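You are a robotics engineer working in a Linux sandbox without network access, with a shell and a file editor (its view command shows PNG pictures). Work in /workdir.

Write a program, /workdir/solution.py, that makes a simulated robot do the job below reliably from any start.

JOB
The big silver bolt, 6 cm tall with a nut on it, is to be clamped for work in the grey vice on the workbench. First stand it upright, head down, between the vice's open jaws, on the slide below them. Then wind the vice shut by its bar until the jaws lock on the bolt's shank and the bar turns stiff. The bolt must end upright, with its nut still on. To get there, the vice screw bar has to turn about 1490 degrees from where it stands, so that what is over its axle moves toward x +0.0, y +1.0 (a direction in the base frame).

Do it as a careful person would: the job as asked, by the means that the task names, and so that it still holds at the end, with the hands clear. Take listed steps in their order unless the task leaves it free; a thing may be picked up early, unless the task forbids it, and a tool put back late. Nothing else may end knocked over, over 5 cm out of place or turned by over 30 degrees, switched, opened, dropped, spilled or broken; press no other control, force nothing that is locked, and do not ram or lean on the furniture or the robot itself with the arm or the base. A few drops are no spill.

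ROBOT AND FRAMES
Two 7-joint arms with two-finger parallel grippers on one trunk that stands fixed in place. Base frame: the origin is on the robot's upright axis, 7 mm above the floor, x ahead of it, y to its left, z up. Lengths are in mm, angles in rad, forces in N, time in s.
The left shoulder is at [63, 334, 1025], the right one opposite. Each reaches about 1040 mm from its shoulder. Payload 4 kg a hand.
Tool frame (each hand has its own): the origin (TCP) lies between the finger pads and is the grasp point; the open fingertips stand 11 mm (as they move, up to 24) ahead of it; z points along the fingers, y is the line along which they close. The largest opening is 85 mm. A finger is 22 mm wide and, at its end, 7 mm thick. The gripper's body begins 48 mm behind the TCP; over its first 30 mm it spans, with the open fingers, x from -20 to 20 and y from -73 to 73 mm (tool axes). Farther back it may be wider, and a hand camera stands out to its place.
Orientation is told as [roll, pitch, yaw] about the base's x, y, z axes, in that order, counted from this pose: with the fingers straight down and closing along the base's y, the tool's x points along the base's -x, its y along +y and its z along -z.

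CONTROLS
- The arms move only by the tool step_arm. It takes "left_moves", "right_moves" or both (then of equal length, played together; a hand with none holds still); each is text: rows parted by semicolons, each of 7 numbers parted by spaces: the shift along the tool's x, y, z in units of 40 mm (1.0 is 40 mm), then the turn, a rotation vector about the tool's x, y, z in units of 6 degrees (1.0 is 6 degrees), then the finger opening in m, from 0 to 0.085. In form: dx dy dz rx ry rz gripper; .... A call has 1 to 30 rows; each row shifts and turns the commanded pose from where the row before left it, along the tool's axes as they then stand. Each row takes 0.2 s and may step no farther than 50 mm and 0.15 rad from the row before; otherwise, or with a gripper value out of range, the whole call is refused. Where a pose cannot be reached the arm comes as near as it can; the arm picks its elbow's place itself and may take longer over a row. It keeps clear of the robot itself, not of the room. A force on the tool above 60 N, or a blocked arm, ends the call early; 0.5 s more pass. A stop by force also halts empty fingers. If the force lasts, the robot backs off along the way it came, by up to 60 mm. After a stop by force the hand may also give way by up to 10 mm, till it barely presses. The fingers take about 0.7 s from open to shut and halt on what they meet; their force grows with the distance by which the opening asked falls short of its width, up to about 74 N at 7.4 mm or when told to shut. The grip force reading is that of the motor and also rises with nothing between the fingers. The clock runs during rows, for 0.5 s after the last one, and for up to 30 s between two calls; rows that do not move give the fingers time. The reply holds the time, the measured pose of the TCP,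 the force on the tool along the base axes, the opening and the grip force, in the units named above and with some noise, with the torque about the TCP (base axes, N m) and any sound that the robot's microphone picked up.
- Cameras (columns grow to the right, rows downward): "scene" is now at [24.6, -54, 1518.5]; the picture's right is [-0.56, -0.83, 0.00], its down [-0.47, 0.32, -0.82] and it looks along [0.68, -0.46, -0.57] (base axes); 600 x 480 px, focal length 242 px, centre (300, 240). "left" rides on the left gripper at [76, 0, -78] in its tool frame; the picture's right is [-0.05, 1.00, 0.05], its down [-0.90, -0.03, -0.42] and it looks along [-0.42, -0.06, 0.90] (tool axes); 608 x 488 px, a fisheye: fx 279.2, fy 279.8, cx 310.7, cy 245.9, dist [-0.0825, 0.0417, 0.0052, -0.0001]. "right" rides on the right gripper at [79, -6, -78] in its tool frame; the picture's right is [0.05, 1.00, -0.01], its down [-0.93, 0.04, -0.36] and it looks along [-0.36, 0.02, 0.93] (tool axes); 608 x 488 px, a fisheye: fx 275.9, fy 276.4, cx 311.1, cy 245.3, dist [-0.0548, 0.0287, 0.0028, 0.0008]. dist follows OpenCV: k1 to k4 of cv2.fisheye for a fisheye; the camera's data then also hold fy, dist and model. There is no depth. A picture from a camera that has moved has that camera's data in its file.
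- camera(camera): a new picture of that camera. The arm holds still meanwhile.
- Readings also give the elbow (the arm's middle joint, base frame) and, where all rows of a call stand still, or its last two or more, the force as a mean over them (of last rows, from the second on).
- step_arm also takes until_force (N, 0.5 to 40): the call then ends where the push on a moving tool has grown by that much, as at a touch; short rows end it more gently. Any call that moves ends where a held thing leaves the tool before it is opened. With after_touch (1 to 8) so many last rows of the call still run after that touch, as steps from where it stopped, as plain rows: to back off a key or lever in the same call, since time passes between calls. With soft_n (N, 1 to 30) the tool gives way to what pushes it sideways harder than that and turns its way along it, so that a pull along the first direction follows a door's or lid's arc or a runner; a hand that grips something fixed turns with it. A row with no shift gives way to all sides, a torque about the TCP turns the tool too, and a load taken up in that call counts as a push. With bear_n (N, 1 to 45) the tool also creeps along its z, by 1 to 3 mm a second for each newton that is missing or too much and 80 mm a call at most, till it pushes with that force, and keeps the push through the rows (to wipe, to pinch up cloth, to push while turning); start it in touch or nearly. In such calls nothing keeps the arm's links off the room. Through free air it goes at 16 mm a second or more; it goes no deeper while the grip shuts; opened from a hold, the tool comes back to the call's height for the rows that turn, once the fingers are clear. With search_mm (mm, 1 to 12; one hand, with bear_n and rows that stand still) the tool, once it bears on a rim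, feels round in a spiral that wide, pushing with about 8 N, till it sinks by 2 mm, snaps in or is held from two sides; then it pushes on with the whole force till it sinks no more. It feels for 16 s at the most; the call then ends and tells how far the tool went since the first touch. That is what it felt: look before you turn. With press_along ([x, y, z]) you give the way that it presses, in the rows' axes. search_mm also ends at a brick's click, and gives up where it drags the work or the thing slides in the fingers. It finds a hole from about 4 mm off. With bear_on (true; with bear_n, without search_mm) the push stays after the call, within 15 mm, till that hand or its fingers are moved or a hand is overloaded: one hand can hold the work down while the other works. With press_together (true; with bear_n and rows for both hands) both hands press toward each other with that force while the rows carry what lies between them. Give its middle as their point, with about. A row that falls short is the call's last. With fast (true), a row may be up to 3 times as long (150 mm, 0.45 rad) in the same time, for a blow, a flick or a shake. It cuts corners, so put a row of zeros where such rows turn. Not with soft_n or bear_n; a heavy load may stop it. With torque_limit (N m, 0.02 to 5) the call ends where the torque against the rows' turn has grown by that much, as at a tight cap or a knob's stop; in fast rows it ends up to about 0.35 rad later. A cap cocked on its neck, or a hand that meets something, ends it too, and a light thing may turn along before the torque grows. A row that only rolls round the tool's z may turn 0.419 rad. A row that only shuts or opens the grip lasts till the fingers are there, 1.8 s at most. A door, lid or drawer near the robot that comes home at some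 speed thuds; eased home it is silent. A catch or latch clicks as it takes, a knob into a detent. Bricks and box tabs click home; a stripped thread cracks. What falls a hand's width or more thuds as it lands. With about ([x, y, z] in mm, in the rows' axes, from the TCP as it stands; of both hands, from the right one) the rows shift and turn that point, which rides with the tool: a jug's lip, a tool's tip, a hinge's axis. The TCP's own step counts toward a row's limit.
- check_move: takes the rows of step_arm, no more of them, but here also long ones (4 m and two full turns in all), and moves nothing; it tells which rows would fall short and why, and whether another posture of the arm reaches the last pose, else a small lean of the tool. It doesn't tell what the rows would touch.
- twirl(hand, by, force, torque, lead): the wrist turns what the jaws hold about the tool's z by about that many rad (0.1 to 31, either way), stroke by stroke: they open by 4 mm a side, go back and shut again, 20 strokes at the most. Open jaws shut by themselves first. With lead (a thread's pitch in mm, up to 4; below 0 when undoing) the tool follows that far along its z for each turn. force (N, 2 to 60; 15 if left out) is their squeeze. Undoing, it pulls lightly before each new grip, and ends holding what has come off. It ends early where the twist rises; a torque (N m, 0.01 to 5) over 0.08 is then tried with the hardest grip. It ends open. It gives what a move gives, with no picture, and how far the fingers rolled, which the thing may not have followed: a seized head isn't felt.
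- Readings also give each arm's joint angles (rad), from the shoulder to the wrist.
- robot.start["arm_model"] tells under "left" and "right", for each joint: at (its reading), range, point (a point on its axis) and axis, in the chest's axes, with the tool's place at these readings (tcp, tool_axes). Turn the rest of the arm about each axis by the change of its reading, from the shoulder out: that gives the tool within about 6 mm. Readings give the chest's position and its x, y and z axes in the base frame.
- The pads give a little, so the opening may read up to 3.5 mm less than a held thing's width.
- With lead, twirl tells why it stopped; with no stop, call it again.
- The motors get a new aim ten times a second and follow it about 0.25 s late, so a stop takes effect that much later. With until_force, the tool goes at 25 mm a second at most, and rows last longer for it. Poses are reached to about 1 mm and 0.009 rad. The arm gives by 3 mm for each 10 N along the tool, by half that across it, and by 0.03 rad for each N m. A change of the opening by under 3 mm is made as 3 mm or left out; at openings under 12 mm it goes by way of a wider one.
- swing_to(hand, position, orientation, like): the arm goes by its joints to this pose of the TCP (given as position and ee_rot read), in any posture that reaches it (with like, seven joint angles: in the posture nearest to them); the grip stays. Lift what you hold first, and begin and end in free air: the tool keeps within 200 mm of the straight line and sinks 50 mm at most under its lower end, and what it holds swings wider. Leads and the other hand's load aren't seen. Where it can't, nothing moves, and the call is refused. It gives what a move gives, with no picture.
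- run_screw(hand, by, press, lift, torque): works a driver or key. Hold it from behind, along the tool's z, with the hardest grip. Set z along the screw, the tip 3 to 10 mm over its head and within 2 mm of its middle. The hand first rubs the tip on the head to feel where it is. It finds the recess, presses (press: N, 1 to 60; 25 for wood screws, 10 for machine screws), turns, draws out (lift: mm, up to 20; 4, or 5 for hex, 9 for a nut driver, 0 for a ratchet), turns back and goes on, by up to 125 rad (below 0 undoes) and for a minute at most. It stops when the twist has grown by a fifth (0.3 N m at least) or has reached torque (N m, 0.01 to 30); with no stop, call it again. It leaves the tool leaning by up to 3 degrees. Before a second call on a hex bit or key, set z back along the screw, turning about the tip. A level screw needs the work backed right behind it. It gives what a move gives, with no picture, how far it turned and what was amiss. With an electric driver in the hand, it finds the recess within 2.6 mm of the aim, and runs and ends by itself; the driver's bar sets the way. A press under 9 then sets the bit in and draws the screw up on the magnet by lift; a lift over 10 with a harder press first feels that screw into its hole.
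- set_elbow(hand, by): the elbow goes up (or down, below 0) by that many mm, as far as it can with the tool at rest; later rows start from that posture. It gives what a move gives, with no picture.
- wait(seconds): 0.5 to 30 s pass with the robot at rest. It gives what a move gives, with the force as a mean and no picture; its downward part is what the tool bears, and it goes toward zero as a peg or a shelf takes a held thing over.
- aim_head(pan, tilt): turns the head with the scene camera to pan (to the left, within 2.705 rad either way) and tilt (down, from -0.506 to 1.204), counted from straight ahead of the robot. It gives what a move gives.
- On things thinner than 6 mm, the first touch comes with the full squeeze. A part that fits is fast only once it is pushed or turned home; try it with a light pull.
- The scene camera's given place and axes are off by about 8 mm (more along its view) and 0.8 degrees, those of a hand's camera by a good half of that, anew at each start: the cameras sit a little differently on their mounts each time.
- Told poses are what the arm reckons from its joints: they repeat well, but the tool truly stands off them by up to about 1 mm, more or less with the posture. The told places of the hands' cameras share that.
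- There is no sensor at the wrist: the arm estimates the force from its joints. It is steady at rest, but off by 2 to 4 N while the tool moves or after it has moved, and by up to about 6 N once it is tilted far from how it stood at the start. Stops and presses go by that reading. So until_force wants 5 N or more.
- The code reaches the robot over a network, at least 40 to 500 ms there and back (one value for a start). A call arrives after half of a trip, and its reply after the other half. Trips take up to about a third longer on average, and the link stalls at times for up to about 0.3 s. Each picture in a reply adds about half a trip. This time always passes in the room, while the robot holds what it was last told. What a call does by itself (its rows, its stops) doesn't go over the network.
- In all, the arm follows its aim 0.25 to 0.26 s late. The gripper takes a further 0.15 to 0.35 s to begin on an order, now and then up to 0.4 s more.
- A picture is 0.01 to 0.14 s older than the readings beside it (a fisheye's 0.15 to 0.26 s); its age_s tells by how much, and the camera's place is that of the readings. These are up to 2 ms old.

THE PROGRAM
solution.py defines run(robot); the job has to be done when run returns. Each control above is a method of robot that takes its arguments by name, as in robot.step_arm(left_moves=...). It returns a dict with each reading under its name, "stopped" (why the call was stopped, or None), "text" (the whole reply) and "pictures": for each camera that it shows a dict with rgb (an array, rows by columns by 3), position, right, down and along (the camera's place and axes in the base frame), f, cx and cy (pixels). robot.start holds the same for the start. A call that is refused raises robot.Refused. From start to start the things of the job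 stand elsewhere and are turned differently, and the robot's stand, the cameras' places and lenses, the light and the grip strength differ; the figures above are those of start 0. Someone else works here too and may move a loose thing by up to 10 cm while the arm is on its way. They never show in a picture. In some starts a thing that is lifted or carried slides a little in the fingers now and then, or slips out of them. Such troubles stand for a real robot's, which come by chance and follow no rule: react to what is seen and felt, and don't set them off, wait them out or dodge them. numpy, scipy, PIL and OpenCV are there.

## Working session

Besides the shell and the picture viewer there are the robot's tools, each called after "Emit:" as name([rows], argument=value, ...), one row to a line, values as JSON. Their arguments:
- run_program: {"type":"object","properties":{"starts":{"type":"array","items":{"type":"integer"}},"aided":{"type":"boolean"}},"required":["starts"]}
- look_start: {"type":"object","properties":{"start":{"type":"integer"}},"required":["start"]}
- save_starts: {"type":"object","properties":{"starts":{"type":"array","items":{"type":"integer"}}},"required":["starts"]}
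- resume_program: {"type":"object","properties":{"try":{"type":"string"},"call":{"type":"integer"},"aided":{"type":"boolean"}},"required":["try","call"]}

Start 0 reads:
clock: 0.0
left_position: [459.4, -21.1, 1156.1]
left_ee_rot: [0.0, 0.002, 0.0]
left_wrist_force: [0.0, 0.0, 0.0]
left_wrist_torque: [0.0, 0.0, 0.0]
left_opening: 85.2
left_gripper_force: 0.1
left_joint angles: [0.674, 0.583, -0.117, 0.703, 0.066, 1.857, 2.388]
left_elbow: [244.0, 189.9, 1375.8]
right_position: [375.2, -392.6, 1148.8]
right_ee_rot: [0.0, 0.0, 0.0]
right_wrist_force: [0.0, 0.0, 0.0]
right_wrist_torque: [0.0, 0.0, 0.0]
right_opening: 85.2
right_gripper_force: 0.1
right_joint angles: [1.218, 0.284, 1.848, 1.541, -0.274, 1.676, -2.531]
right_elbow: [115.0, -219.1, 1427.0]
chest position: [-0.1, 0.1, 1024.7]
chest axes: [[1.0, 0.0, 0.0], [0.0, 1.0, 0.0], [0.0, 0.0, 1.0]]
head pan, tilt: [-0.59, 0.602]
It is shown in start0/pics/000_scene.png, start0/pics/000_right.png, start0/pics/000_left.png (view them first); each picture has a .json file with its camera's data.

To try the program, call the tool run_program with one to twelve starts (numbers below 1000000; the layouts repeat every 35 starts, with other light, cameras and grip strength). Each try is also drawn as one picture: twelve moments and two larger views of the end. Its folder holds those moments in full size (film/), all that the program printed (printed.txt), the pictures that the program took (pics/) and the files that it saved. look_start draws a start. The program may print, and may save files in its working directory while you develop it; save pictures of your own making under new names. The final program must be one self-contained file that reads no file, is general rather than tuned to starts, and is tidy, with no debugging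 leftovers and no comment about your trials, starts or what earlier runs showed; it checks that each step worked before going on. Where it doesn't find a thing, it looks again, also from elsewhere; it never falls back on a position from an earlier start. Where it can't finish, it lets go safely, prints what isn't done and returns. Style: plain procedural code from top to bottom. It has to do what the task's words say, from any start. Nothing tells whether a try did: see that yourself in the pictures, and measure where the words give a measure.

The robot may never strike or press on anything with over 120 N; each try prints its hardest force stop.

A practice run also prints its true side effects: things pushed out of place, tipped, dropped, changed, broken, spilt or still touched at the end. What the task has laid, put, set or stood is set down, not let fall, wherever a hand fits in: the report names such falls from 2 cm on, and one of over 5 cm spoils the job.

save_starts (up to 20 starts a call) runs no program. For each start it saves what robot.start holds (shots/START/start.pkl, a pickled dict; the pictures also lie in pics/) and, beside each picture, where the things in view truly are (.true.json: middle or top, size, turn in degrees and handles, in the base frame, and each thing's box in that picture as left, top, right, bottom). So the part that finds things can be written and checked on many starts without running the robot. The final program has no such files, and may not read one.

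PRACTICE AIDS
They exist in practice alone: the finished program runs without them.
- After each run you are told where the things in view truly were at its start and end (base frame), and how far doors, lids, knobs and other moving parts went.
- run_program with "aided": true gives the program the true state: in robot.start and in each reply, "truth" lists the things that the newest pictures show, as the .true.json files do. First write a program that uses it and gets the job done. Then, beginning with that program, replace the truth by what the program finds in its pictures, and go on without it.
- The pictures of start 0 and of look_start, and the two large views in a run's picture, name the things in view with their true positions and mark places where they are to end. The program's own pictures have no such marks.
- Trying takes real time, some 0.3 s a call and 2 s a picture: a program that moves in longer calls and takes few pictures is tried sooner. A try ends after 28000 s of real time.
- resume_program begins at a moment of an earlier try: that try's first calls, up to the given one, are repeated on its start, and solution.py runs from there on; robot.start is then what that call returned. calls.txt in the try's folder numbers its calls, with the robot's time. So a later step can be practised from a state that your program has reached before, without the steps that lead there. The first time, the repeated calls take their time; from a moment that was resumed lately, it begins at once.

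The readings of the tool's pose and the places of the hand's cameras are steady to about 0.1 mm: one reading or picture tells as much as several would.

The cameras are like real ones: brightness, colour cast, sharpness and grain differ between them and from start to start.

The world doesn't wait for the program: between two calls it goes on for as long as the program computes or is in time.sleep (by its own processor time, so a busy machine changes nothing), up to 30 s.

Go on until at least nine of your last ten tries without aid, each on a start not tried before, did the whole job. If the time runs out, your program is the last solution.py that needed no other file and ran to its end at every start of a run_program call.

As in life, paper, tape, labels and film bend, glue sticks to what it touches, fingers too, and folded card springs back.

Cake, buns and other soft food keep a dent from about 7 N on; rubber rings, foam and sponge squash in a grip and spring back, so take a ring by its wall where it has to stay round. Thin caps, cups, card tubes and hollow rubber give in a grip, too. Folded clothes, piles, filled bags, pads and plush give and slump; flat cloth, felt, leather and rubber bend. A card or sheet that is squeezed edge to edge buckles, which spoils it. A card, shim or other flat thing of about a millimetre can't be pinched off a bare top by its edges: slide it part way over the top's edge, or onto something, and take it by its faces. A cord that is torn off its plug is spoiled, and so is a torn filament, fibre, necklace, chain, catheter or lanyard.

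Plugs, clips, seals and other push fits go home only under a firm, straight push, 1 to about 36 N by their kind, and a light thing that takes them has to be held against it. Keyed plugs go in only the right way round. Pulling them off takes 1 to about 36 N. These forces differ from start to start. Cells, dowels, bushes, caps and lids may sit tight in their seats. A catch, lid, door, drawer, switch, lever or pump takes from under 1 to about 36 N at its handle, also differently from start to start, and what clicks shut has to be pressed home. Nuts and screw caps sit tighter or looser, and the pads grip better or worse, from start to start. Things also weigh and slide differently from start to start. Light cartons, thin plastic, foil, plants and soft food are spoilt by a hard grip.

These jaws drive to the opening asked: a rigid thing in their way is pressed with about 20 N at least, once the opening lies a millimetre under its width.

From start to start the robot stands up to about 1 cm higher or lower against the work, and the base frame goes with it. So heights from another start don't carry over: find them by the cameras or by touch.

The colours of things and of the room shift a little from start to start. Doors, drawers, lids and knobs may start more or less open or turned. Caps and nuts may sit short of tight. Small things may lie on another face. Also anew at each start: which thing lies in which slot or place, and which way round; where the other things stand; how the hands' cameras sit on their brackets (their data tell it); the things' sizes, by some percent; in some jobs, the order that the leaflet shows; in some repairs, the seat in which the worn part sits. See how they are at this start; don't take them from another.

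```bash
cd /workdir; ls -laR . | head -50; cat start0/pics/*.json; nproc; python3 -c "import cv2, scipy, numpy; print(cv2.__version__, scipy.__version__, numpy.__version__)"
```

```text
.:
total 16
drwxr-xr-x  4 agent agent 4096 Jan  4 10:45 .
drwxr-xr-x 22 root  root  4096 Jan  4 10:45 ..
drwxr-xr-x  2 agent agent 4096 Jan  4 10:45 pics
drwxr-xr-x  3 agent agent 4096 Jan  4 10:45 start0

./pics:
total 8
drwxr-xr-x 2 agent agent 4096 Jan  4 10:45 .
drwxr-xr-x 4 agent agent 4096 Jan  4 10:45 ..

./start0:
total 12
drwxr-xr-x 3 agent agent 4096 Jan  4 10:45 .
drwxr-xr-x 4 agent agent 4096 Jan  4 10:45 ..
drwxr-xr-x 2 agent agent 4096 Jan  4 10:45 pics

./start0/pics:
total 1212
drwxr-xr-x 2 agent agent   4096 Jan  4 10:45 .
drwxr-xr-x 3 agent agent   4096 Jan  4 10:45 ..
-rw-r--r-- 1 agent agent    274 Jan  1  1970 000_left.json
-rw-r--r-- 1 agent agent 334274 Jan  1  1970 000_left.png
-rw-r--r-- 1 agent agent    273 Jan  1  1970 000_right.json
-rw-r--r-- 1 agent agent 438381 Jan  1  1970 000_right.png
-rw-r--r-- 1 agent agent    196 Jan  1  1970 000_scene.json
-rw-r--r-- 1 agent agent 439717 Jan  1  1970 000_scene.png
{"position": [382.6, -21.6, 1234.2], "right": [0.0547, 0.9975, -0.0454], "down": [0.906, -0.0305, 0.4221], "along": [0.4197, -0.0643, -0.9054], "f": 279.2, "cx": 310.7, "cy": 245.9, "fy": 279.8, "dist": [-0.0825, 0.0417, 0.0052, -0.0001], "model": "fisheye", "age_s": 0.187}{"position": [295.9, -399.1, 1225.9], "right": [-0.0472, 0.9988, 0.0086], "down": [0.9307, 0.0409, 0.3637], "along": [0.3629, 0.0251, -0.9315], "f": 275.9, "cx": 311.1, "cy": 245.3, "fy": 276.4, "dist": [-0.0548, 0.0287, 0.0028, 0.0008], "model": "fisheye", "age_s": 0.206}{"position": [24.6, -54.0, 1518.5], "right": [-0.5564, -0.8309, 0.0], "down": [-0.4705, 0.3151, -0.8242], "along": [0.6849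, -0.4586, -0.5663], "f": 242.2, "cx": 300.0, "cy": 240.0, "age_s": 0.033}2
4.12.0 1.16.1 2.3.5
```

View /workdir/start0/pics/000_scene.png

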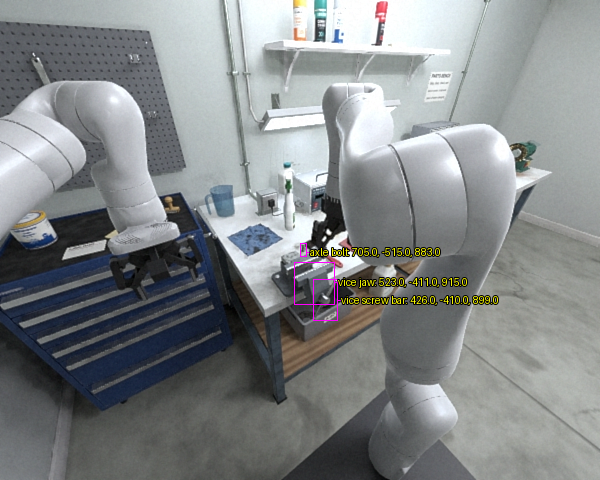

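View /workdir/start0/pics/000_right.png

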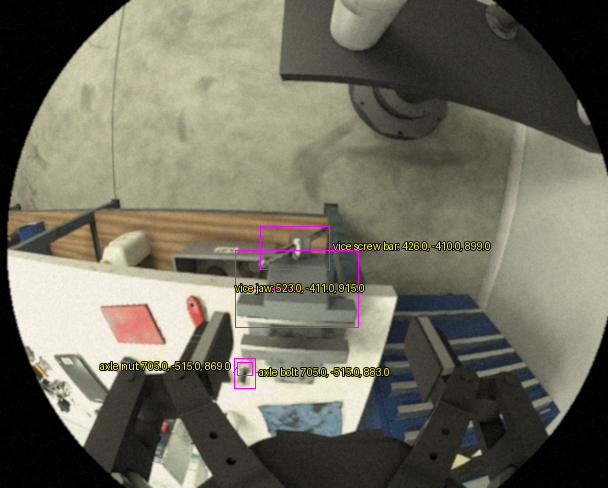

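View /workdir/start0/pics/000_left.png

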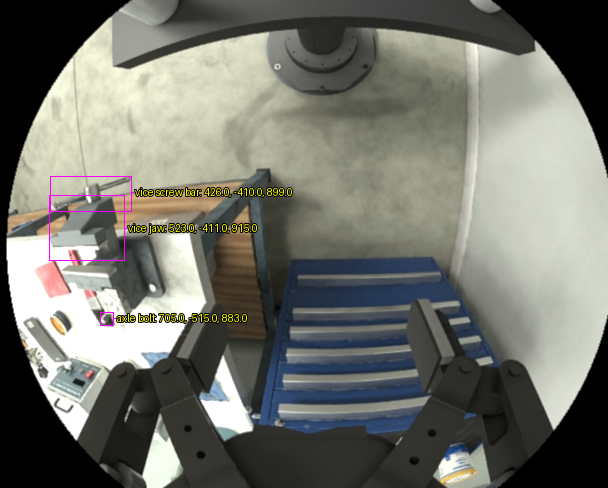

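Emit:
save_starts(starts=[0,1,2,3,4,5,6,7,8,9,10,11,12,13,14,15,16,17,18,19])

```text
shots/0: start.pkl, pics/000_scene.true.json, pics/000_right.true.json, pics/000_left.true.json
shots/1: start.pkl, pics/000_scene.true.json, pics/000_right.true.json, pics/000_left.true.json
shots/2: start.pkl, pics/000_scene.true.json, pics/000_right.true.json, pics/000_left.true.json
shots/3: start.pkl, pics/000_scene.true.json, pics/000_right.true.json, pics/000_left.true.json
shots/4: start.pkl, pics/000_scene.true.json, pics/000_right.true.json, pics/000_left.true.json
shots/5: start.pkl, pics/000_scene.true.json, pics/000_right.true.json, pics/000_left.true.json
shots/6: start.pkl, pics/000_scene.true.json, pics/000_right.true.json, pics/000_left.true.json
shots/7: start.pkl, pics/000_scene.true.json, pics/000_right.true.json, pics/000_left.true.json
shots/8: start.pkl, pics/000_scene.true.json, pics/000_right.true.json, pics/000_left.true.json
shots/9: start.pkl, pics/000_scene.true.json, pics/000_right.true.json, pics/000_left.true.json
shots/10: start.pkl, pics/000_scene.true.json, pics/000_right.true.json, pics/000_left.true.json
shots/11: start.pkl, pics/000_scene.true.json, pics/000_right.true.json, pics/000_left.true.json
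shots/12: start.pkl, pics/000_scene.true.json, pics/000_right.true.json, pics/000_left.true.json
shots/13: start.pkl, pics/000_scene.true.json, pics/000_right.true.json, pics/000_left.true.json
shots/14: start.pkl, pics/000_scene.true.json, pics/000_right.true.json, pics/000_left.true.json
shots/15: start.pkl, pics/000_scene.true.json, pics/000_right.true.json, pics/000_left.true.json
shots/16: start.pkl, pics/000_scene.true.json, pics/000_right.true.json, pics/000_left.true.json
shots/17: start.pkl, pics/000_scene.true.json, pics/000_right.true.json, pics/000_left.true.json
shots/18: start.pkl, pics/000_scene.true.json, pics/000_right.true.json, pics/000_left.true.json
shots/19: start.pkl, pics/000_scene.true.json, pics/000_right.true.json, pics/000_left.true.json
```

```bash
cd /workdir; ls shots/0 shots/0/pics; cat shots/0/pics/*.true.json; python3 -c "
import pickle
d=pickle.load(open('shots/0/start.pkl','rb'))
for k,v in d.items():
    if k=='pictures':
        for c,p in v.items(): print(c,{a:(b if a!='rgb' else b.shape) for a,b in p.items()})
    else: print(repr(k),repr(v))
"
```

```text
shots/0:
pics
start.pkl

shots/0/pics:
000_left.json
000_left.png
000_left.true.json
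000_right.json
000_right.png
000_right.true.json
000_scene.json
000_scene.png
000_scene.true.json
{"time_s": 0.0, "things": [{"name": "axle bolt", "centre": [705.0, -515.0, 883.0], "size": [24.0, 28.0, 60.0], "yaw": 45.0, "tilt": 0, "foot_top_z": [853.0, 913.0], "box": [100, 312, 113, 325]}, {"name": "vice screw bar", "centre": [426.0, -410.0, 899.0], "handles": [[424.0, -410.0, 899.0]], "moves": "turns", "axis": [1.0, -0.02, 0.0], "pivot": [442.0, -410.0, 899.0], "now": 2280.0, "shut_open": [0.0, 200.0], "box": [50, 176, 131, 211]}, {"name": "vice jaw", "centre": [523.0, -411.0, 915.0], "moves": "slides", "axis": [-1.0, 0.02, 0.0], "now": 38.0, "shut_open": [0.0, 80.0], "box": [49, 195, 124, 260]}, {"name": "axle nut", "centre": [705.0, -515.0, 869.0], "size": [24.0, 28.0, 13.0], "yaw": 45.0, "tilt": 0, "foot_top_z": [863.0, 876.0]}]}{"time_s": 0.0, "things": [{"name": "axle bolt", "centre": [705.0, -515.0, 883.0], "size": [24.0, 28.0, 60.0], "yaw": 45.0, "tilt": 0, "foot_top_z": [853.0, 913.0], "box": [234, 358, 255, 388]}, {"name": "vice screw bar", "centre": [426.0, -410.0, 899.0], "handles": [[424.0, -410.0, 899.0]], "moves": "turns", "axis": [1.0, -0.02, 0.0], "pivot": [442.0, -410.0, 899.0], "now": 2280.0, "shut_open": [0.0, 200.0], "box": [260, 226, 329, 269]}, {"name": "vice jaw", "centre": [523.0, -411.0, 915.0], "moves": "slides", "axis": [-1.0, 0.02, 0.0], "now": 38.0, "shut_open": [0.0, 80.0], "box": [235, 250, 358, 327]}, {"name": "axle nut", "centre": [705.0, -515.0, 869.0], "size": [24.0, 28.0, 13.0], "yaw": 45.0, "tilt": 0, "foot_top_z": [863.0, 876.0], "box": [237, 362, 252, 375]}]}{"time_s": 0.0, "things": [{"name": "axle bolt", "centre": [705.0, -515.0, 883.0], "size": [24.0, 28.0, 60.0], "yaw": 45.0, "tilt": 0, "foot_top_z": [853.0, 913.0], "box": [300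, 243, 306, 256]}, {"name": "vice screw bar", "centre": [426.0, -410.0, 899.0], "handles": [[424.0, -410.0, 899.0]], "moves": "turns", "axis": [1.0, -0.02, 0.0], "pivot": [442.0, -410.0, 899.0], "now": 2280.0, "shut_open": [0.0, 200.0], "box": [313, 279, 337, 320]}, {"name": "vice jaw", "centre": [523.0, -411.0, 915.0], "moves": "slides", "axis": [-1.0, 0.02, 0.0], "now": 38.0, "shut_open": [0.0, 80.0], "box": [294, 262, 334, 304]}, {"name": "axle nut", "centre": [705.0, -515.0, 869.0], "size": [24.0, 28.0, 13.0], "yaw": 45.0, "tilt": 0, "foot_top_z": [863.0, 876.0]}]}'stopped' None
'text' 'clock: 0.0\nleft_position: [459.4, -21.1, 1156.1]\nleft_ee_rot: [0.0, 0.002, 0.0]\nleft_wrist_force: [0.0, 0.0, 0.0]\nleft_wrist_torque: [0.0, 0.0, 0.0]\nleft_opening: 85.2\nleft_gripper_force: 0.1\nleft_joint angles: [0.674, 0.583, -0.117, 0.703, 0.066, 1.857, 2.388]\nleft_elbow: [244.0, 189.9, 1375.8]\nright_position: [375.2, -392.6, 1148.8]\nright_ee_rot: [0.0, 0.0, 0.0]\nright_wrist_force: [0.0, 0.0, 0.0]\nright_wrist_torque: [0.0, 0.0, 0.0]\nright_opening: 85.2\nright_gripper_force: 0.1\nright_joint angles: [1.218, 0.284, 1.848, 1.541, -0.274, 1.676, -2.531]\nright_elbow: [115.0, -219.1, 1427.0]\nchest position: [-0.1, 0.1, 1024.7]\nchest axes: [[1.0, 0.0, 0.0], [0.0, 1.0, 0.0], [0.0, 0.0, 1.0]]\nhead pan, tilt: [-0.59, 0.602]'
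'clock' 0.0
'left_position' [459.4, -21.1, 1156.1]
'left_ee_rot' [0.0, 0.002, 0.0]
'left_wrist_force' [0.0, 0.0, 0.0]
'left_wrist_torque' [0.0, 0.0, 0.0]
'left_opening' 85.2
'left_gripper_force' 0.1
'left_joint angles' [0.674, 0.583, -0.117, 0.703, 0.066, 1.857, 2.388]
'left_elbow' [244.0, 189.9, 1375.8]
'right_position' [375.2, -392.6, 1148.8]
'right_ee_rot' [0.0, 0.0, 0.0]
'right_wrist_force' [0.0, 0.0, 0.0]
'right_wrist_torque' [0.0, 0.0, 0.0]
'right_opening' 85.2
'right_gripper_force' 0.1
'right_joint angles' [1.218, 0.284, 1.848, 1.541, -0.274, 1.676, -2.531]
'right_elbow' [115.0, -219.1, 1427.0]
'chest position' [-0.1, 0.1, 1024.7]
'chest axes' [[1.0, 0.0, 0.0], [0.0, 1.0, 0.0], [0.0, 0.0, 1.0]]
'head pan, tilt' [-0.59, 0.602]
scene {'position': array([  24.6,  -54. , 1518.5]), 'right': array([-0.5564, -0.8309,  0.    ]), 'down': array([-0.4705,  0.3151, -0.8242]), 'along': array([ 0.6849, -0.4586, -0.5663]), 'f': 242.2, 'cx': 300.0, 'cy': 240.0, 'age_s': 0.033, 'rgb': (480, 600, 3)}
right {'position': array([ 295.9, -399.1, 1225.9]), 'right': array([-0.0472,  0.9988,  0.0086]), 'down': array([0.9307, 0.0409, 0.3637]), 'along': array([ 0.3629,  0.0251, -0.9315]), 'f': 275.9, 'cx': 311.1, 'cy': 245.3, 'fy': 276.4, 'dist': array([-0.0548,  0.0287,  0.0028,  0.0008]), 'model': 'fisheye', 'age_s': 0.206, 'rgb': (488, 608, 3)}
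left {'position': array([ 382.6,  -21.6, 1234.2]), 'right': array([ 0.0547,  0.9975, -0.0454]), 'down': array([ 0.906 , -0.0305,  0.4221]), 'along': array([ 0.4197, -0.0643, -0.9054]), 'f': 279.2, 'cx': 310.7, 'cy': 245.9, 'fy': 279.8, 'dist': array([-0.0825,  0.0417,  0.0052, -0.0001]), 'model': 'fisheye', 'age_s': 0.187, 'rgb': (488, 608, 3)}
'arm_model' {'left': {'at': [0.67352, 0.58329, -0.11659, 0.70407, 0.06597, 1.85738, 2.38848], 'range': [[-3.05433, 3.05433], [-2.19911, 2.19911], [-3.05433, 3.05433], [0.03491, 2.53073], [-3.05433, 3.05433], [-2.04204, 2.04204], [-3.05433, 3.05433]], 'point': [[60.0, 330.0, -128.4], [63.4, 334.2, 0.0], [157.9, 266.9, 175.6], [244.0, 190.1, 351.6], [385.6, 48.9, 410.8], [459.7, -20.6, 440.7], [459.4, -20.8, 273.2]], 'axis': [[0.0, 0.0, -1.0], [0.6237, 0.7816, 0.0], [0.4305, -0.3435, 0.8347], [0.6954, 0.7158, -0.0641], [0.7006, -0.6554, 0.2821], [0.6833, 0.7301, -0.0008], [-0.001, -0.0002, -1.0]], 'slides': [False, False, False, False, False, False, False], 'tcp': [459.3, -20.8, 131.2], 'tool_axes': [[-1.0, -0.0008, 0.001], [-0.0008, 1.0, -0.0002], [-0.001, -0.0002, -1.0]]}, 'right': {'at': [1.21841, 0.28362, 1.84778, 1.54147, -0.27419, 1.67569, -2.52985], 'range': [[-3.05433, 3.05433], [-2.19911, 2.19911], [-3.05433, 3.05433], [0.03491, 2.53073], [-3.05433, 3.05433], [-2.04204, 2.04204], [-3.05433, 3.05433]], 'point': [[60.0, -330.0, -128.4], [65.0, -331.9, 0.0], [91.4, -278.8, 202.0], [115.3, -218.6, 402.2], [288.8, -332.6, 422.3], [375.2, -392.9, 433.4], [375.3, -392.7, 266.0]], 'axis': [[0.0, 0.0, 1.0], [-0.9385, 0.3452, 0.0], [-0.0966, -0.2627, -0.96], [0.5754, 0.7723, -0.2692], [-0.8146, 0.5705, -0.1047], [0.5736, 0.8191, 0.0001], [-0.0001, -0.0001, 1.0]], 'slides': [False, False, False, False, False, False, False], 'tcp': [375.3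, -392.7, 123.9], 'tool_axes': [[-1.0, -0.0007, -0.0001], [-0.0007, 1.0, 0.0001], [0.0001, 0.0001, -1.0]]}}
```

Emit:
save_starts(starts=[20,21,22,23,24,25,26,27,28,29,30,31,32,33,34])

```text
shots/20: start.pkl, pics/000_scene.true.json, pics/000_right.true.json, pics/000_left.true.json
shots/21: start.pkl, pics/000_scene.true.json, pics/000_right.true.json, pics/000_left.true.json
shots/22: start.pkl, pics/000_scene.true.json, pics/000_right.true.json, pics/000_left.true.json
shots/23: start.pkl, pics/000_scene.true.json, pics/000_right.true.json, pics/000_left.true.json
shots/24: start.pkl, pics/000_scene.true.json, pics/000_right.true.json, pics/000_left.true.json
shots/25: start.pkl, pics/000_scene.true.json, pics/000_right.true.json, pics/000_left.true.json
shots/26: start.pkl, pics/000_scene.true.json, pics/000_right.true.json, pics/000_left.true.json
shots/27: start.pkl, pics/000_scene.true.json, pics/000_right.true.json, pics/000_left.true.json
shots/28: start.pkl, pics/000_scene.true.json, pics/000_right.true.json, pics/000_left.true.json
shots/29: start.pkl, pics/000_scene.true.json, pics/000_right.true.json, pics/000_left.true.json
shots/30: start.pkl, pics/000_scene.true.json, pics/000_right.true.json, pics/000_left.true.json
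shots/31: start.pkl, pics/000_scene.true.json, pics/000_right.true.json, pics/000_left.true.json
shots/32: start.pkl, pics/000_scene.true.json, pics/000_right.true.json, pics/000_left.true.json
shots/33: start.pkl, pics/000_scene.true.json, pics/000_right.true.json, pics/000_left.true.json
shots/34: start.pkl, pics/000_scene.true.json, pics/000_right.true.json, pics/000_left.true.json
```

```bash
cd /workdir; cat > summ.py <<'E'
import pickle,json,glob,sys
for s in range(35):
    d=pickle.load(open(f'shots/{s}/start.pkl','rb'))
    th={}
    seen={}
    for f in sorted(glob.glob(f'shots/{s}/pics/*.true.json')):
        for t in json.load(open(f))['things']:
            th[t['name']]=t
            if 'box' in t: seen.setdefault(t['name'],[]).append(f.split('_')[-1][0])
    b=th.get('axle bolt',{});v=th.get('vice screw bar',{});j=th.get('vice jaw',{});n=th.get('axle nut',{})
    print(s,'R',d['right_position'],'L',d['left_position'],d['head pan, tilt'])
    print('    bolt',b.get('centre'),b.get('size'),b.get('yaw'),b.get('tilt'),'nut',n.get('foot_top_z'),seen.get('axle bolt'),'bar',v.get('centre'),v.get('axis'),v.get('now'),'jaw',j.get('centre'),j.get('now'), [k for k in th if k not in('axle bolt','vice screw bar','vice jaw','axle nut')])
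E
python3 summ.py
```

```text
0 R [375.2, -392.6, 1148.8] L [459.4, -21.1, 1156.1] [-0.59, 0.602]
    bolt [705.0, -515.0, 883.0] [24.0, 28.0, 60.0] 45.0 0 nut [863.0, 876.0] ['l', 'r', 's'] bar [426.0, -410.0, 899.0] [1.0, -0.02, 0.0] 2280.0 jaw [523.0, -411.0, 915.0] 38.0 []
1 R [432.7, -329.5, 1131.9] L [453.7, 74.9, 1086.8] [-0.386, 0.805]
    bolt [605.0, 99.0, 895.0] [24.0, 28.0, 60.0] -104.0 0 nut [875.0, 888.0] ['l', 'r', 's'] bar [388.0, -123.0, 911.0] [0.66, 0.75, 0.0] 2280.0 jaw [452.0, -50.0, 927.0] 38.0 ['vice jaws', 'shop rag', 'grease brush', 'spray bottle trigger']
2 R [383.8, -253.9, 1165.4] L [442.5, 124.5, 1106.9] [-0.122, 0.712]
    bolt [754.0, 84.0, 884.0] [24.0, 28.0, 60.0] -107.0 0 nut [864.0, 877.0] ['l', 'r', 's'] bar [455.0, -101.0, 900.0] [0.73, 0.69, 0.0] 2280.0 jaw [526.0, -34.0, 917.0] 38.0 ['vice jaws']
3 R [449.4, -305.0, 1107.2] L [454.8, 595.7, 1143.9] [-0.15, 0.902]
    bolt [629.0, 93.0, 888.0] [24.0, 28.0, 60.0] -17.0 0 nut None ['l', 'r', 's'] bar [266.0, -87.0, 904.0] [0.72, 0.69, 0.0] 2280.0 jaw [336.0, -19.0, 920.0] 38.0 ['ink pad', 'rubber stamp', 'pivot plate card', 'link rod card', 'scouring pad', 'top tool cabinet drawer', 'grease brush', 'second tool cabinet drawer']
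4 R [356.5, -120.8, 1175.3] L [423.3, 180.9, 1136.7] [0.227, 0.935]
    bolt [541.0, -123.0, 882.0] [24.0, 28.0, 60.0] -122.0 0 nut [862.0, 875.0] ['l', 'r', 's'] bar [401.0, 80.0, 898.0] [1.0, -0.04, 0.0] 2280.0 jaw [498.0, 76.0, 915.0] 38.0 ['scouring pad']
5 R [359.5, -113.0, 1159.2] L [372.3, 269.9, 1148.3] [0.185, 0.599]
    bolt [821.0, -123.0, 886.0] [24.0, 28.0, 60.0] -78.0 0 nut None ['l', 'r', 's'] bar [675.0, 165.0, 902.0] [0.74, -0.67, 0.0] 2280.0 jaw None None ['scouring pad']
6 R [336.7, -544.2, 1161.3] L [405.1, 218.1, 1129.8] [-0.079, 0.695]
    bolt [620.0, -130.0, 892.0] [24.0, 28.0, 60.0] -136.0 0 nut None ['l', 'r', 's'] bar [605.0, 103.0, 908.0] [0.78, -0.63, 0.0] 2280.0 jaw [681.0, 42.0, 925.0] 38.0 ['vice jaws', 'parts scale tare button', 'parts scale', 'scouring pad']
7 R [408.4, -211.9, 1167.4] L [435.8, 147.1, 1118.6] [-0.243, 0.925]
    bolt [919.0, -4.0, 890.0] [24.0, 28.0, 60.0] -84.0 0 nut None ['l', 'r', 's'] bar [588.0, -116.0, 906.0] [0.76, 0.65, 0.0] 2280.0 jaw [662.0, -53.0, 922.0] 38.0 []
8 R [335.1, -170.9, 1192.5] L [422.6, 182.7, 1116.2] [0.295, 0.915]
    bolt [765.0, -20.0, 886.0] [24.0, 28.0, 60.0] 177.0 0 nut None ['r', 's'] bar [455.0, 15.0, 902.0] [1.0, -0.01, 0.0] 2280.0 jaw [553.0, 14.0, 919.0] 38.0 []
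9 R [341.3, -158.7, 1208.7] L [394.7, 235.6, 1153.5] [0.028, 0.834]
    bolt [842.0, -202.0, 892.0] [24.0, 28.0, 60.0] 156.0 0 nut None ['l', 'r', 's'] bar [707.0, 110.0, 908.0] [0.63, -0.77, 0.0] 2280.0 jaw None None ['scouring pad']
10 R [362.9, -404.7, 1202.4] L [458.4, -34.5, 1166.0] [-0.843, 0.826]
    bolt [863.0, -489.0, 883.0] [24.0, 28.0, 60.0] 71.0 0 nut None ['l', 'r', 's'] bar [465.0, -373.0, 899.0] [1.0, 0.06, 0.0] 2280.0 jaw [562.0, -367.0, 915.0] 38.0 []
11 R [362.8, -404.5, 1184.3] L [543.1, -14.3, 1077.6] [-0.752, 0.7]
    bolt [784.0, -428.0, 885.0] [24.0, 28.0, 60.0] 121.0 0 nut None ['l', 'r', 's'] bar [473.0, -410.0, 902.0] [0.99, 0.12, 0.0] 2280.0 jaw [570.0, -398.0, 918.0] 38.0 ['vice jaws']
12 R [445.9, -607.5, 1078.1] L [381.9, 255.3, 1131.5] [-0.204, 0.759]
    bolt [665.0, -110.0, 886.0] [24.0, 28.0, 60.0] 168.0 0 nut None ['l', 'r', 's'] bar [613.0, 124.0, 902.0] [0.71, -0.71, 0.0] 2280.0 jaw [681.0, 55.0, 919.0] 38.0 ['parts scale', 'parts scale tare button', 'cleaner timer dial', 'cleaner start button', 'cleaner lid', 'cleaner power switch', 'ultrasonic cleaner', 'steel parts dish', 'grease tin', 'channel bracket', 'stepped clamp', 'scouring pad', 'tall panel bracket']
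13 R [435.4, -148.8, 1086.3] L [401.2, 225.4, 1109.9] [-0.154, 0.979]
    bolt [595.0, -234.0, 894.0] [24.0, 28.0, 60.0] 23.0 0 nut [874.0, 887.0] ['l', 'r', 's'] bar [478.0, 69.0, 910.0] [0.68, -0.73, 0.0] 2280.0 jaw [544.0, -2.0, 926.0] 38.0 ['vice jaws', 'grease brush', 'scouring pad', 'spray bottle trigger', 'spray bottle', 'grease tin']
14 R [372.3, 55.2, 1132.2] L [348.7, 416.6, 1161.5] [0.6, 0.895]
    bolt [511.0, 639.0, 895.0] [24.0, 28.0, 60.0] -172.0 0 nut [875.0, 888.0] ['l', 'r', 's'] bar [412.0, 318.0, 911.0] [0.09, 1.0, 0.0] 2280.0 jaw [421.0, 415.0, 927.0] 38.0 ['vice jaws']
15 R [368.1, -78.0, 1136.8] L [393.9, 236.1, 1181.6] [-0.176, 0.97]
    bolt [868.0, 17.0, 896.0] [24.0, 28.0, 60.0] 36.0 0 nut None ['l', 'r', 's'] bar [478.0, 129.0, 912.0] [0.99, 0.11, 0.0] 2280.0 jaw [574.0, 140.0, 928.0] 38.0 []
16 R [410.4, -207.4, 1138.8] L [354.9, 123.7, 1191.3] [0.028, 1.023]
    bolt [509.0, -177.0, 890.0] [24.0, 28.0, 60.0] 10.0 0 nut [870.0, 883.0] ['l', 'r', 's'] bar [460.0, 50.0, 906.0] [0.68, -0.73, 0.0] 2280.0 jaw [526.0, -21.0, 922.0] 38.0 ['vice jaws', 'scouring pad', 'grease brush', 'grease tin', 'spray bottle trigger']
17 R [455.7, -592.5, 1091.7] L [316.7, 203.0, 1210.1] [0.267, 0.951]
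    bolt [771.0, -3.0, 900.0] [24.0, 28.0, 60.0] 155.0 0 nut None ['l', 'r', 's'] bar [620.0, 147.0, 916.0] [1.0, -0.02, 0.0] 2280.0 jaw None None ['vice jaws']
18 R [408.3, -209.6, 1173.1] L [428.4, 167.1, 1147.2] [0.295, 0.955]
    bolt [623.0, 150.0, 890.0] [24.0, 28.0, 60.0] -165.0 0 nut [870.0, 883.0] ['l', 'r', 's'] bar [375.0, -28.0, 906.0] [0.63, 0.78, 0.0] 2280.0 jaw [436.0, 47.0, 923.0] 38.0 ['vice jaws', 'shop rag', 'grease brush']
19 R [357.6, -114.9, 1184.4] L [415.2, 198.4, 1130.4] [-0.017, 1.004]
    bolt [629.0, 140.0, 881.0] [24.0, 28.0, 60.0] -29.0 0 nut [861.0, 874.0] ['l', 'r', 's'] bar [367.0, -26.0, 897.0] [0.7, 0.72, 0.0] 2280.0 jaw [434.0, 43.0, 913.0] 38.0 ['vice jaws', 'shop rag', 'grease brush']
20 R [390.3, -243.3, 1158.0] L [426.1, 173.2, 1108.3] [-0.445, 0.867]
    bolt [497.0, -199.0, 884.0] [24.0, 28.0, 60.0] -98.0 0 nut [864.0, 877.0] ['r', 's'] bar [339.0, 0.0, 900.0] [0.75, -0.66, 0.0] 2280.0 jaw [412.0, -64.0, 917.0] 38.0 ['vice jaws', 'spray bottle trigger', 'spray bottle', 'grease brush', 'scouring pad', 'grease tin']
21 R [388.5, -492.2, 1170.1] L [456.3, -50.2, 1164.5] [-0.41, 0.792]
    bolt [613.0, -550.0, 883.0] [24.0, 28.0, 60.0] 88.0 0 nut [863.0, 876.0] ['l', 'r'] bar [412.0, -430.0, 899.0] [1.0, 0.07, 0.0] 2280.0 jaw [509.0, -423.0, 915.0] 38.0 ['vice jaws']
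22 R [339.8, -423.9, 1181.1] L [543.2, -2.3, 1076.9] [-1.0, 0.81]
    bolt [641.0, -582.0, 885.0] [24.0, 28.0, 60.0] -10.0 0 nut None ['l', 'r', 's'] bar [368.0, -443.0, 901.0] [1.0, -0.03, 0.0] 2280.0 jaw [465.0, -447.0, 917.0] 38.0 ['vice jaws']
23 R [424.7, -541.8, 1115.0] L [450.6, -90.5, 1086.8] [-0.553, 0.862]
    bolt [550.0, -480.0, 895.0] [24.0, 28.0, 60.0] 83.0 0 nut [875.0, 888.0] ['l', 'r', 's'] bar [388.0, -364.0, 911.0] [1.0, 0.02, 0.0] 2280.0 jaw [485.0, -362.0, 927.0] 38.0 ['grease brush', 'scouring pad', 'spray bottle trigger', 'spray bottle', 'grease tin']
24 R [442.5, -125.8, 1116.1] L [423.0, 178.9, 1112.7] [-0.003, 0.742]
    bolt [852.0, -65.0, 881.0] [24.0, 28.0, 60.0] -41.0 0 nut None ['l', 'r', 's'] bar [535.0, 61.0, 897.0] [0.99, -0.11, 0.0] 2280.0 jaw [631.0, 50.0, 913.0] 38.0 ['scouring pad']
25 R [370.0, 66.2, 1146.9] L [386.5, 503.4, 1121.8] [0.944, 0.942]
    bolt [375.0, 763.0, 883.0] [24.0, 28.0, 60.0] 87.0 0 nut [863.0, 876.0] ['l', 's'] bar [383.0, 442.0, 899.0] [-0.09, 1.0, 0.0] 2280.0 jaw [373.0, 539.0, 916.0] 38.0 ['vice jaws', 'grease brush', 'spray bottle trigger', 'spray bottle']
26 R [404.2, -219.9, 1142.5] L [443.3, 121.6, 1079.4] [-0.093, 0.733]
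    bolt [715.0, 47.0, 887.0] [24.0, 28.0, 60.0] -23.0 0 nut [867.0, 880.0] ['l', 's'] bar [452.0, -114.0, 903.0] [0.74, 0.67, 0.0] 2280.0 jaw [524.0, -48.0, 920.0] 38.0 ['vice jaws', 'spray bottle trigger', 'grease brush', 'shop rag', 'spray bottle']
27 R [399.4, -227.2, 1100.1] L [437.3, 142.4, 1076.4] [0.038, 0.956]
    bolt [731.0, 83.0, 885.0] [24.0, 28.0, 60.0] 39.0 0 nut [865.0, 878.0] ['l', 's'] bar [437.0, -91.0, 901.0] [0.67, 0.74, 0.0] 2280.0 jaw [502.0, -19.0, 917.0] 38.0 ['vice jaws', 'grease brush', 'shop rag', 'spray bottle trigger']
28 R [404.9, -216.8, 1095.2] L [456.7, 590.7, 1101.8] [0.056, 0.963]
    bolt [707.0, 27.0, 881.0] [24.0, 28.0, 60.0] 164.0 0 nut [861.0, 874.0] ['l', 's'] bar [419.0, -104.0, 897.0] [0.74, 0.67, 0.0] 2280.0 jaw [491.0, -39.0, 913.0] 38.0 ['ink pad', 'pivot plate card', 'link rod card', 'top tool cabinet drawer', 'rubber stamp', 'second tool cabinet drawer']
29 R [334.1, -546.2, 1120.5] L [341.7, 157.0, 1173.5] [-0.162, 0.934]
    bolt [720.0, -134.0, 893.0] [24.0, 28.0, 60.0] -35.0 0 nut None ['r', 's'] bar [589.0, 102.0, 909.0] [0.75, -0.66, 0.0] 2280.0 jaw [663.0, 38.0, 925.0] 38.0 ['vice jaws', 'parts scale tare button', 'parts scale', 'scouring pad', 'cleaner timer dial', 'grease tin', 'cleaner start button']
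30 R [350.9, -136.0, 1164.4] L [323.6, 191.5, 1190.6] [0.37, 0.853]
    bolt [553.0, -129.0, 896.0] [24.0, 28.0, 60.0] -125.0 0 nut [876.0, 889.0] ['l', 'r', 's'] bar [418.0, 99.0, 912.0] [0.78, -0.63, 0.0] 2280.0 jaw [494.0, 39.0, 928.0] 38.0 ['vice jaws', 'scouring pad', 'grease brush']
31 R [408.0, -211.5, 1106.5] L [431.8, 157.6, 1108.4] [0.255, 0.84]
    bolt [841.0, -105.0, 883.0] [24.0, 28.0, 60.0] 93.0 0 nut None ['r', 's'] bar [548.0, -15.0, 900.0] [0.99, -0.12, 0.0] 2280.0 jaw [644.0, -27.0, 916.0] 38.0 ['scouring pad']
32 R [365.2, -90.2, 1188.6] L [406.7, 214.5, 1127.7] [0.209, 1.031]
    bolt [644.0, -147.0, 894.0] [24.0, 28.0, 60.0] 75.0 0 nut [874.0, 887.0] ['l', 'r', 's'] bar [403.0, 89.0, 910.0] [0.75, -0.66, 0.0] 2280.0 jaw [476.0, 25.0, 926.0] 38.0 ['vice jaws', 'spray bottle trigger', 'grease brush', 'scouring pad', 'spray bottle']
33 R [416.1, -195.9, 1145.5] L [363.7, 95.1, 1160.4] [0.033, 0.948]
    bolt [525.0, -2.0, 889.0] [24.0, 28.0, 60.0] 98.0 0 nut [869.0, 882.0] ['l', 'r', 's'] bar [297.0, -23.0, 905.0] [0.77, 0.64, 0.0] 2280.0 jaw [371.0, 39.0, 922.0] 38.0 ['vice jaws', 'spray bottle trigger', 'scouring pad', 'grease brush']
34 R [428.3, -165.8, 1129.3] L [405.6, 216.1, 1138.1] [-0.035, 0.942]
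    bolt [481.0, -142.0, 885.0] [24.0, 28.0, 60.0] -28.0 0 nut [865.0, 878.0] ['l', 'r', 's'] bar [384.0, 97.0, 901.0] [0.77, -0.63, 0.0] 2280.0 jaw [459.0, 35.0, 918.0] 38.0 ['vice jaws', 'spray bottle trigger', 'grease brush', 'scouring pad', 'spray bottle', 'grease tin', 'cleaner power switch']
```

```bash
cd /workdir; mkdir -p v; cat > mont.py <<'E'
import sys,cv2,numpy as np
def mont(files,out,cols=3,scale=1.0,labels=None):
    ims=[]
    for i,f in enumerate(files):
        im=cv2.imread(f) if isinstance(f,str) else f
        im=cv2.resize(im,(int(608*scale),int(488*scale)),interpolation=cv2.INTER_AREA)
        cv2.putText(im,labels[i] if labels else (f[-30:] if isinstance(f,str) else str(i)),(5,18),0,0.5,(0,255,255),1)
        ims.append(im)
    while len(ims)%cols: ims.append(ims[0]*0)
    cv2.imwrite(out,np.vstack([np.hstack(ims[i:i+cols]) for i in range(0,len(ims),cols)]))
if __name__=='__main__':
    mont(sys.argv[4:],sys.argv[1],int(sys.argv[2]),float(sys.argv[3]))
E
python3 mont.py v/a.png 3 1 $(for s in 1 5 14; do for c in scene left right; do echo shots/$s/pics/000_$c.png; done; done)
python3 mont.py v/b.png 3 1 $(for s in 3 9 16; do for c in scene left right; do echo shots/$s/pics/000_$c.png; done; done); cat shots/1/pics/000_left.true.json
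```

```text
{"time_s": 0.0, "things": [{"name": "axle bolt", "centre": [605.0, 99.0, 895.0], "size": [24.0, 28.0, 60.0], "yaw": -104.0, "tilt": 0, "foot_top_z": [865.0, 925.0], "box": [301, 299, 321, 341]}, {"name": "vice jaws", "top": [450.0, -52.0, 927.0], "size": [44.0, 34.0], "yaw": -41.0}, {"name": "vice screw bar", "centre": [388.0, -123.0, 911.0], "handles": [[387.0, -124.0, 911.0]], "moves": "turns", "axis": [0.66, 0.75, 0.0], "pivot": [398.0, -111.0, 911.0], "now": 2280.0, "shut_open": [0.0, 200.0], "box": [47, 107, 164, 196]}, {"name": "vice jaw", "centre": [452.0, -50.0, 927.0], "moves": "slides", "axis": [-0.66, -0.75, 0.0], "now": 38.0, "shut_open": [0.0, 80.0], "box": [71, 110, 202, 276]}, {"name": "axle nut", "centre": [605.0, 99.0, 882.0], "size": [24.0, 28.0, 13.0], "yaw": -104.0, "tilt": 0, "foot_top_z": [875.0, 888.0], "box": [301, 304, 322, 322]}, {"name": "shop rag", "centre": [703.0, 273.0, 867.0], "corners": [[838.0, 306.0, 867.0], [675.0, 409.0, 866.0], [566.0, 243.0, 866.0], [737.0, 141.0, 868.0]], "top_z": 876.0, "own_corners": [[566.0, 243.0, 866.0], [737.0, 141.0, 868.0], [838.0, 306.0, 867.0], [675.0, 409.0, 866.0]], "lies_open": 1.0, "box": [332, 285, 487, 398]}, {"name": "grease brush", "centre": [765.0, -53.0, 873.0], "size": [220.0, 51.0, 17.0], "yaw": 47.0, "tilt": 0, "foot_top_z": [865.0, 882.0], "handles": [[721.0, -100.0, 873.0]], "box": [191, 353, 275, 410]}, {"name": "spray bottle trigger", "centre": [875.0, 66.0, 1090.0], "handles": [[869.0, 64.0, 1085.0]], "moves": "turns", "axis": [0.22, -0.98, 0.0], "pivot": [879.0, 67.0, 1113.0], "now": -0.0, "shut_open": [0.0, 20.0]}]}
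```

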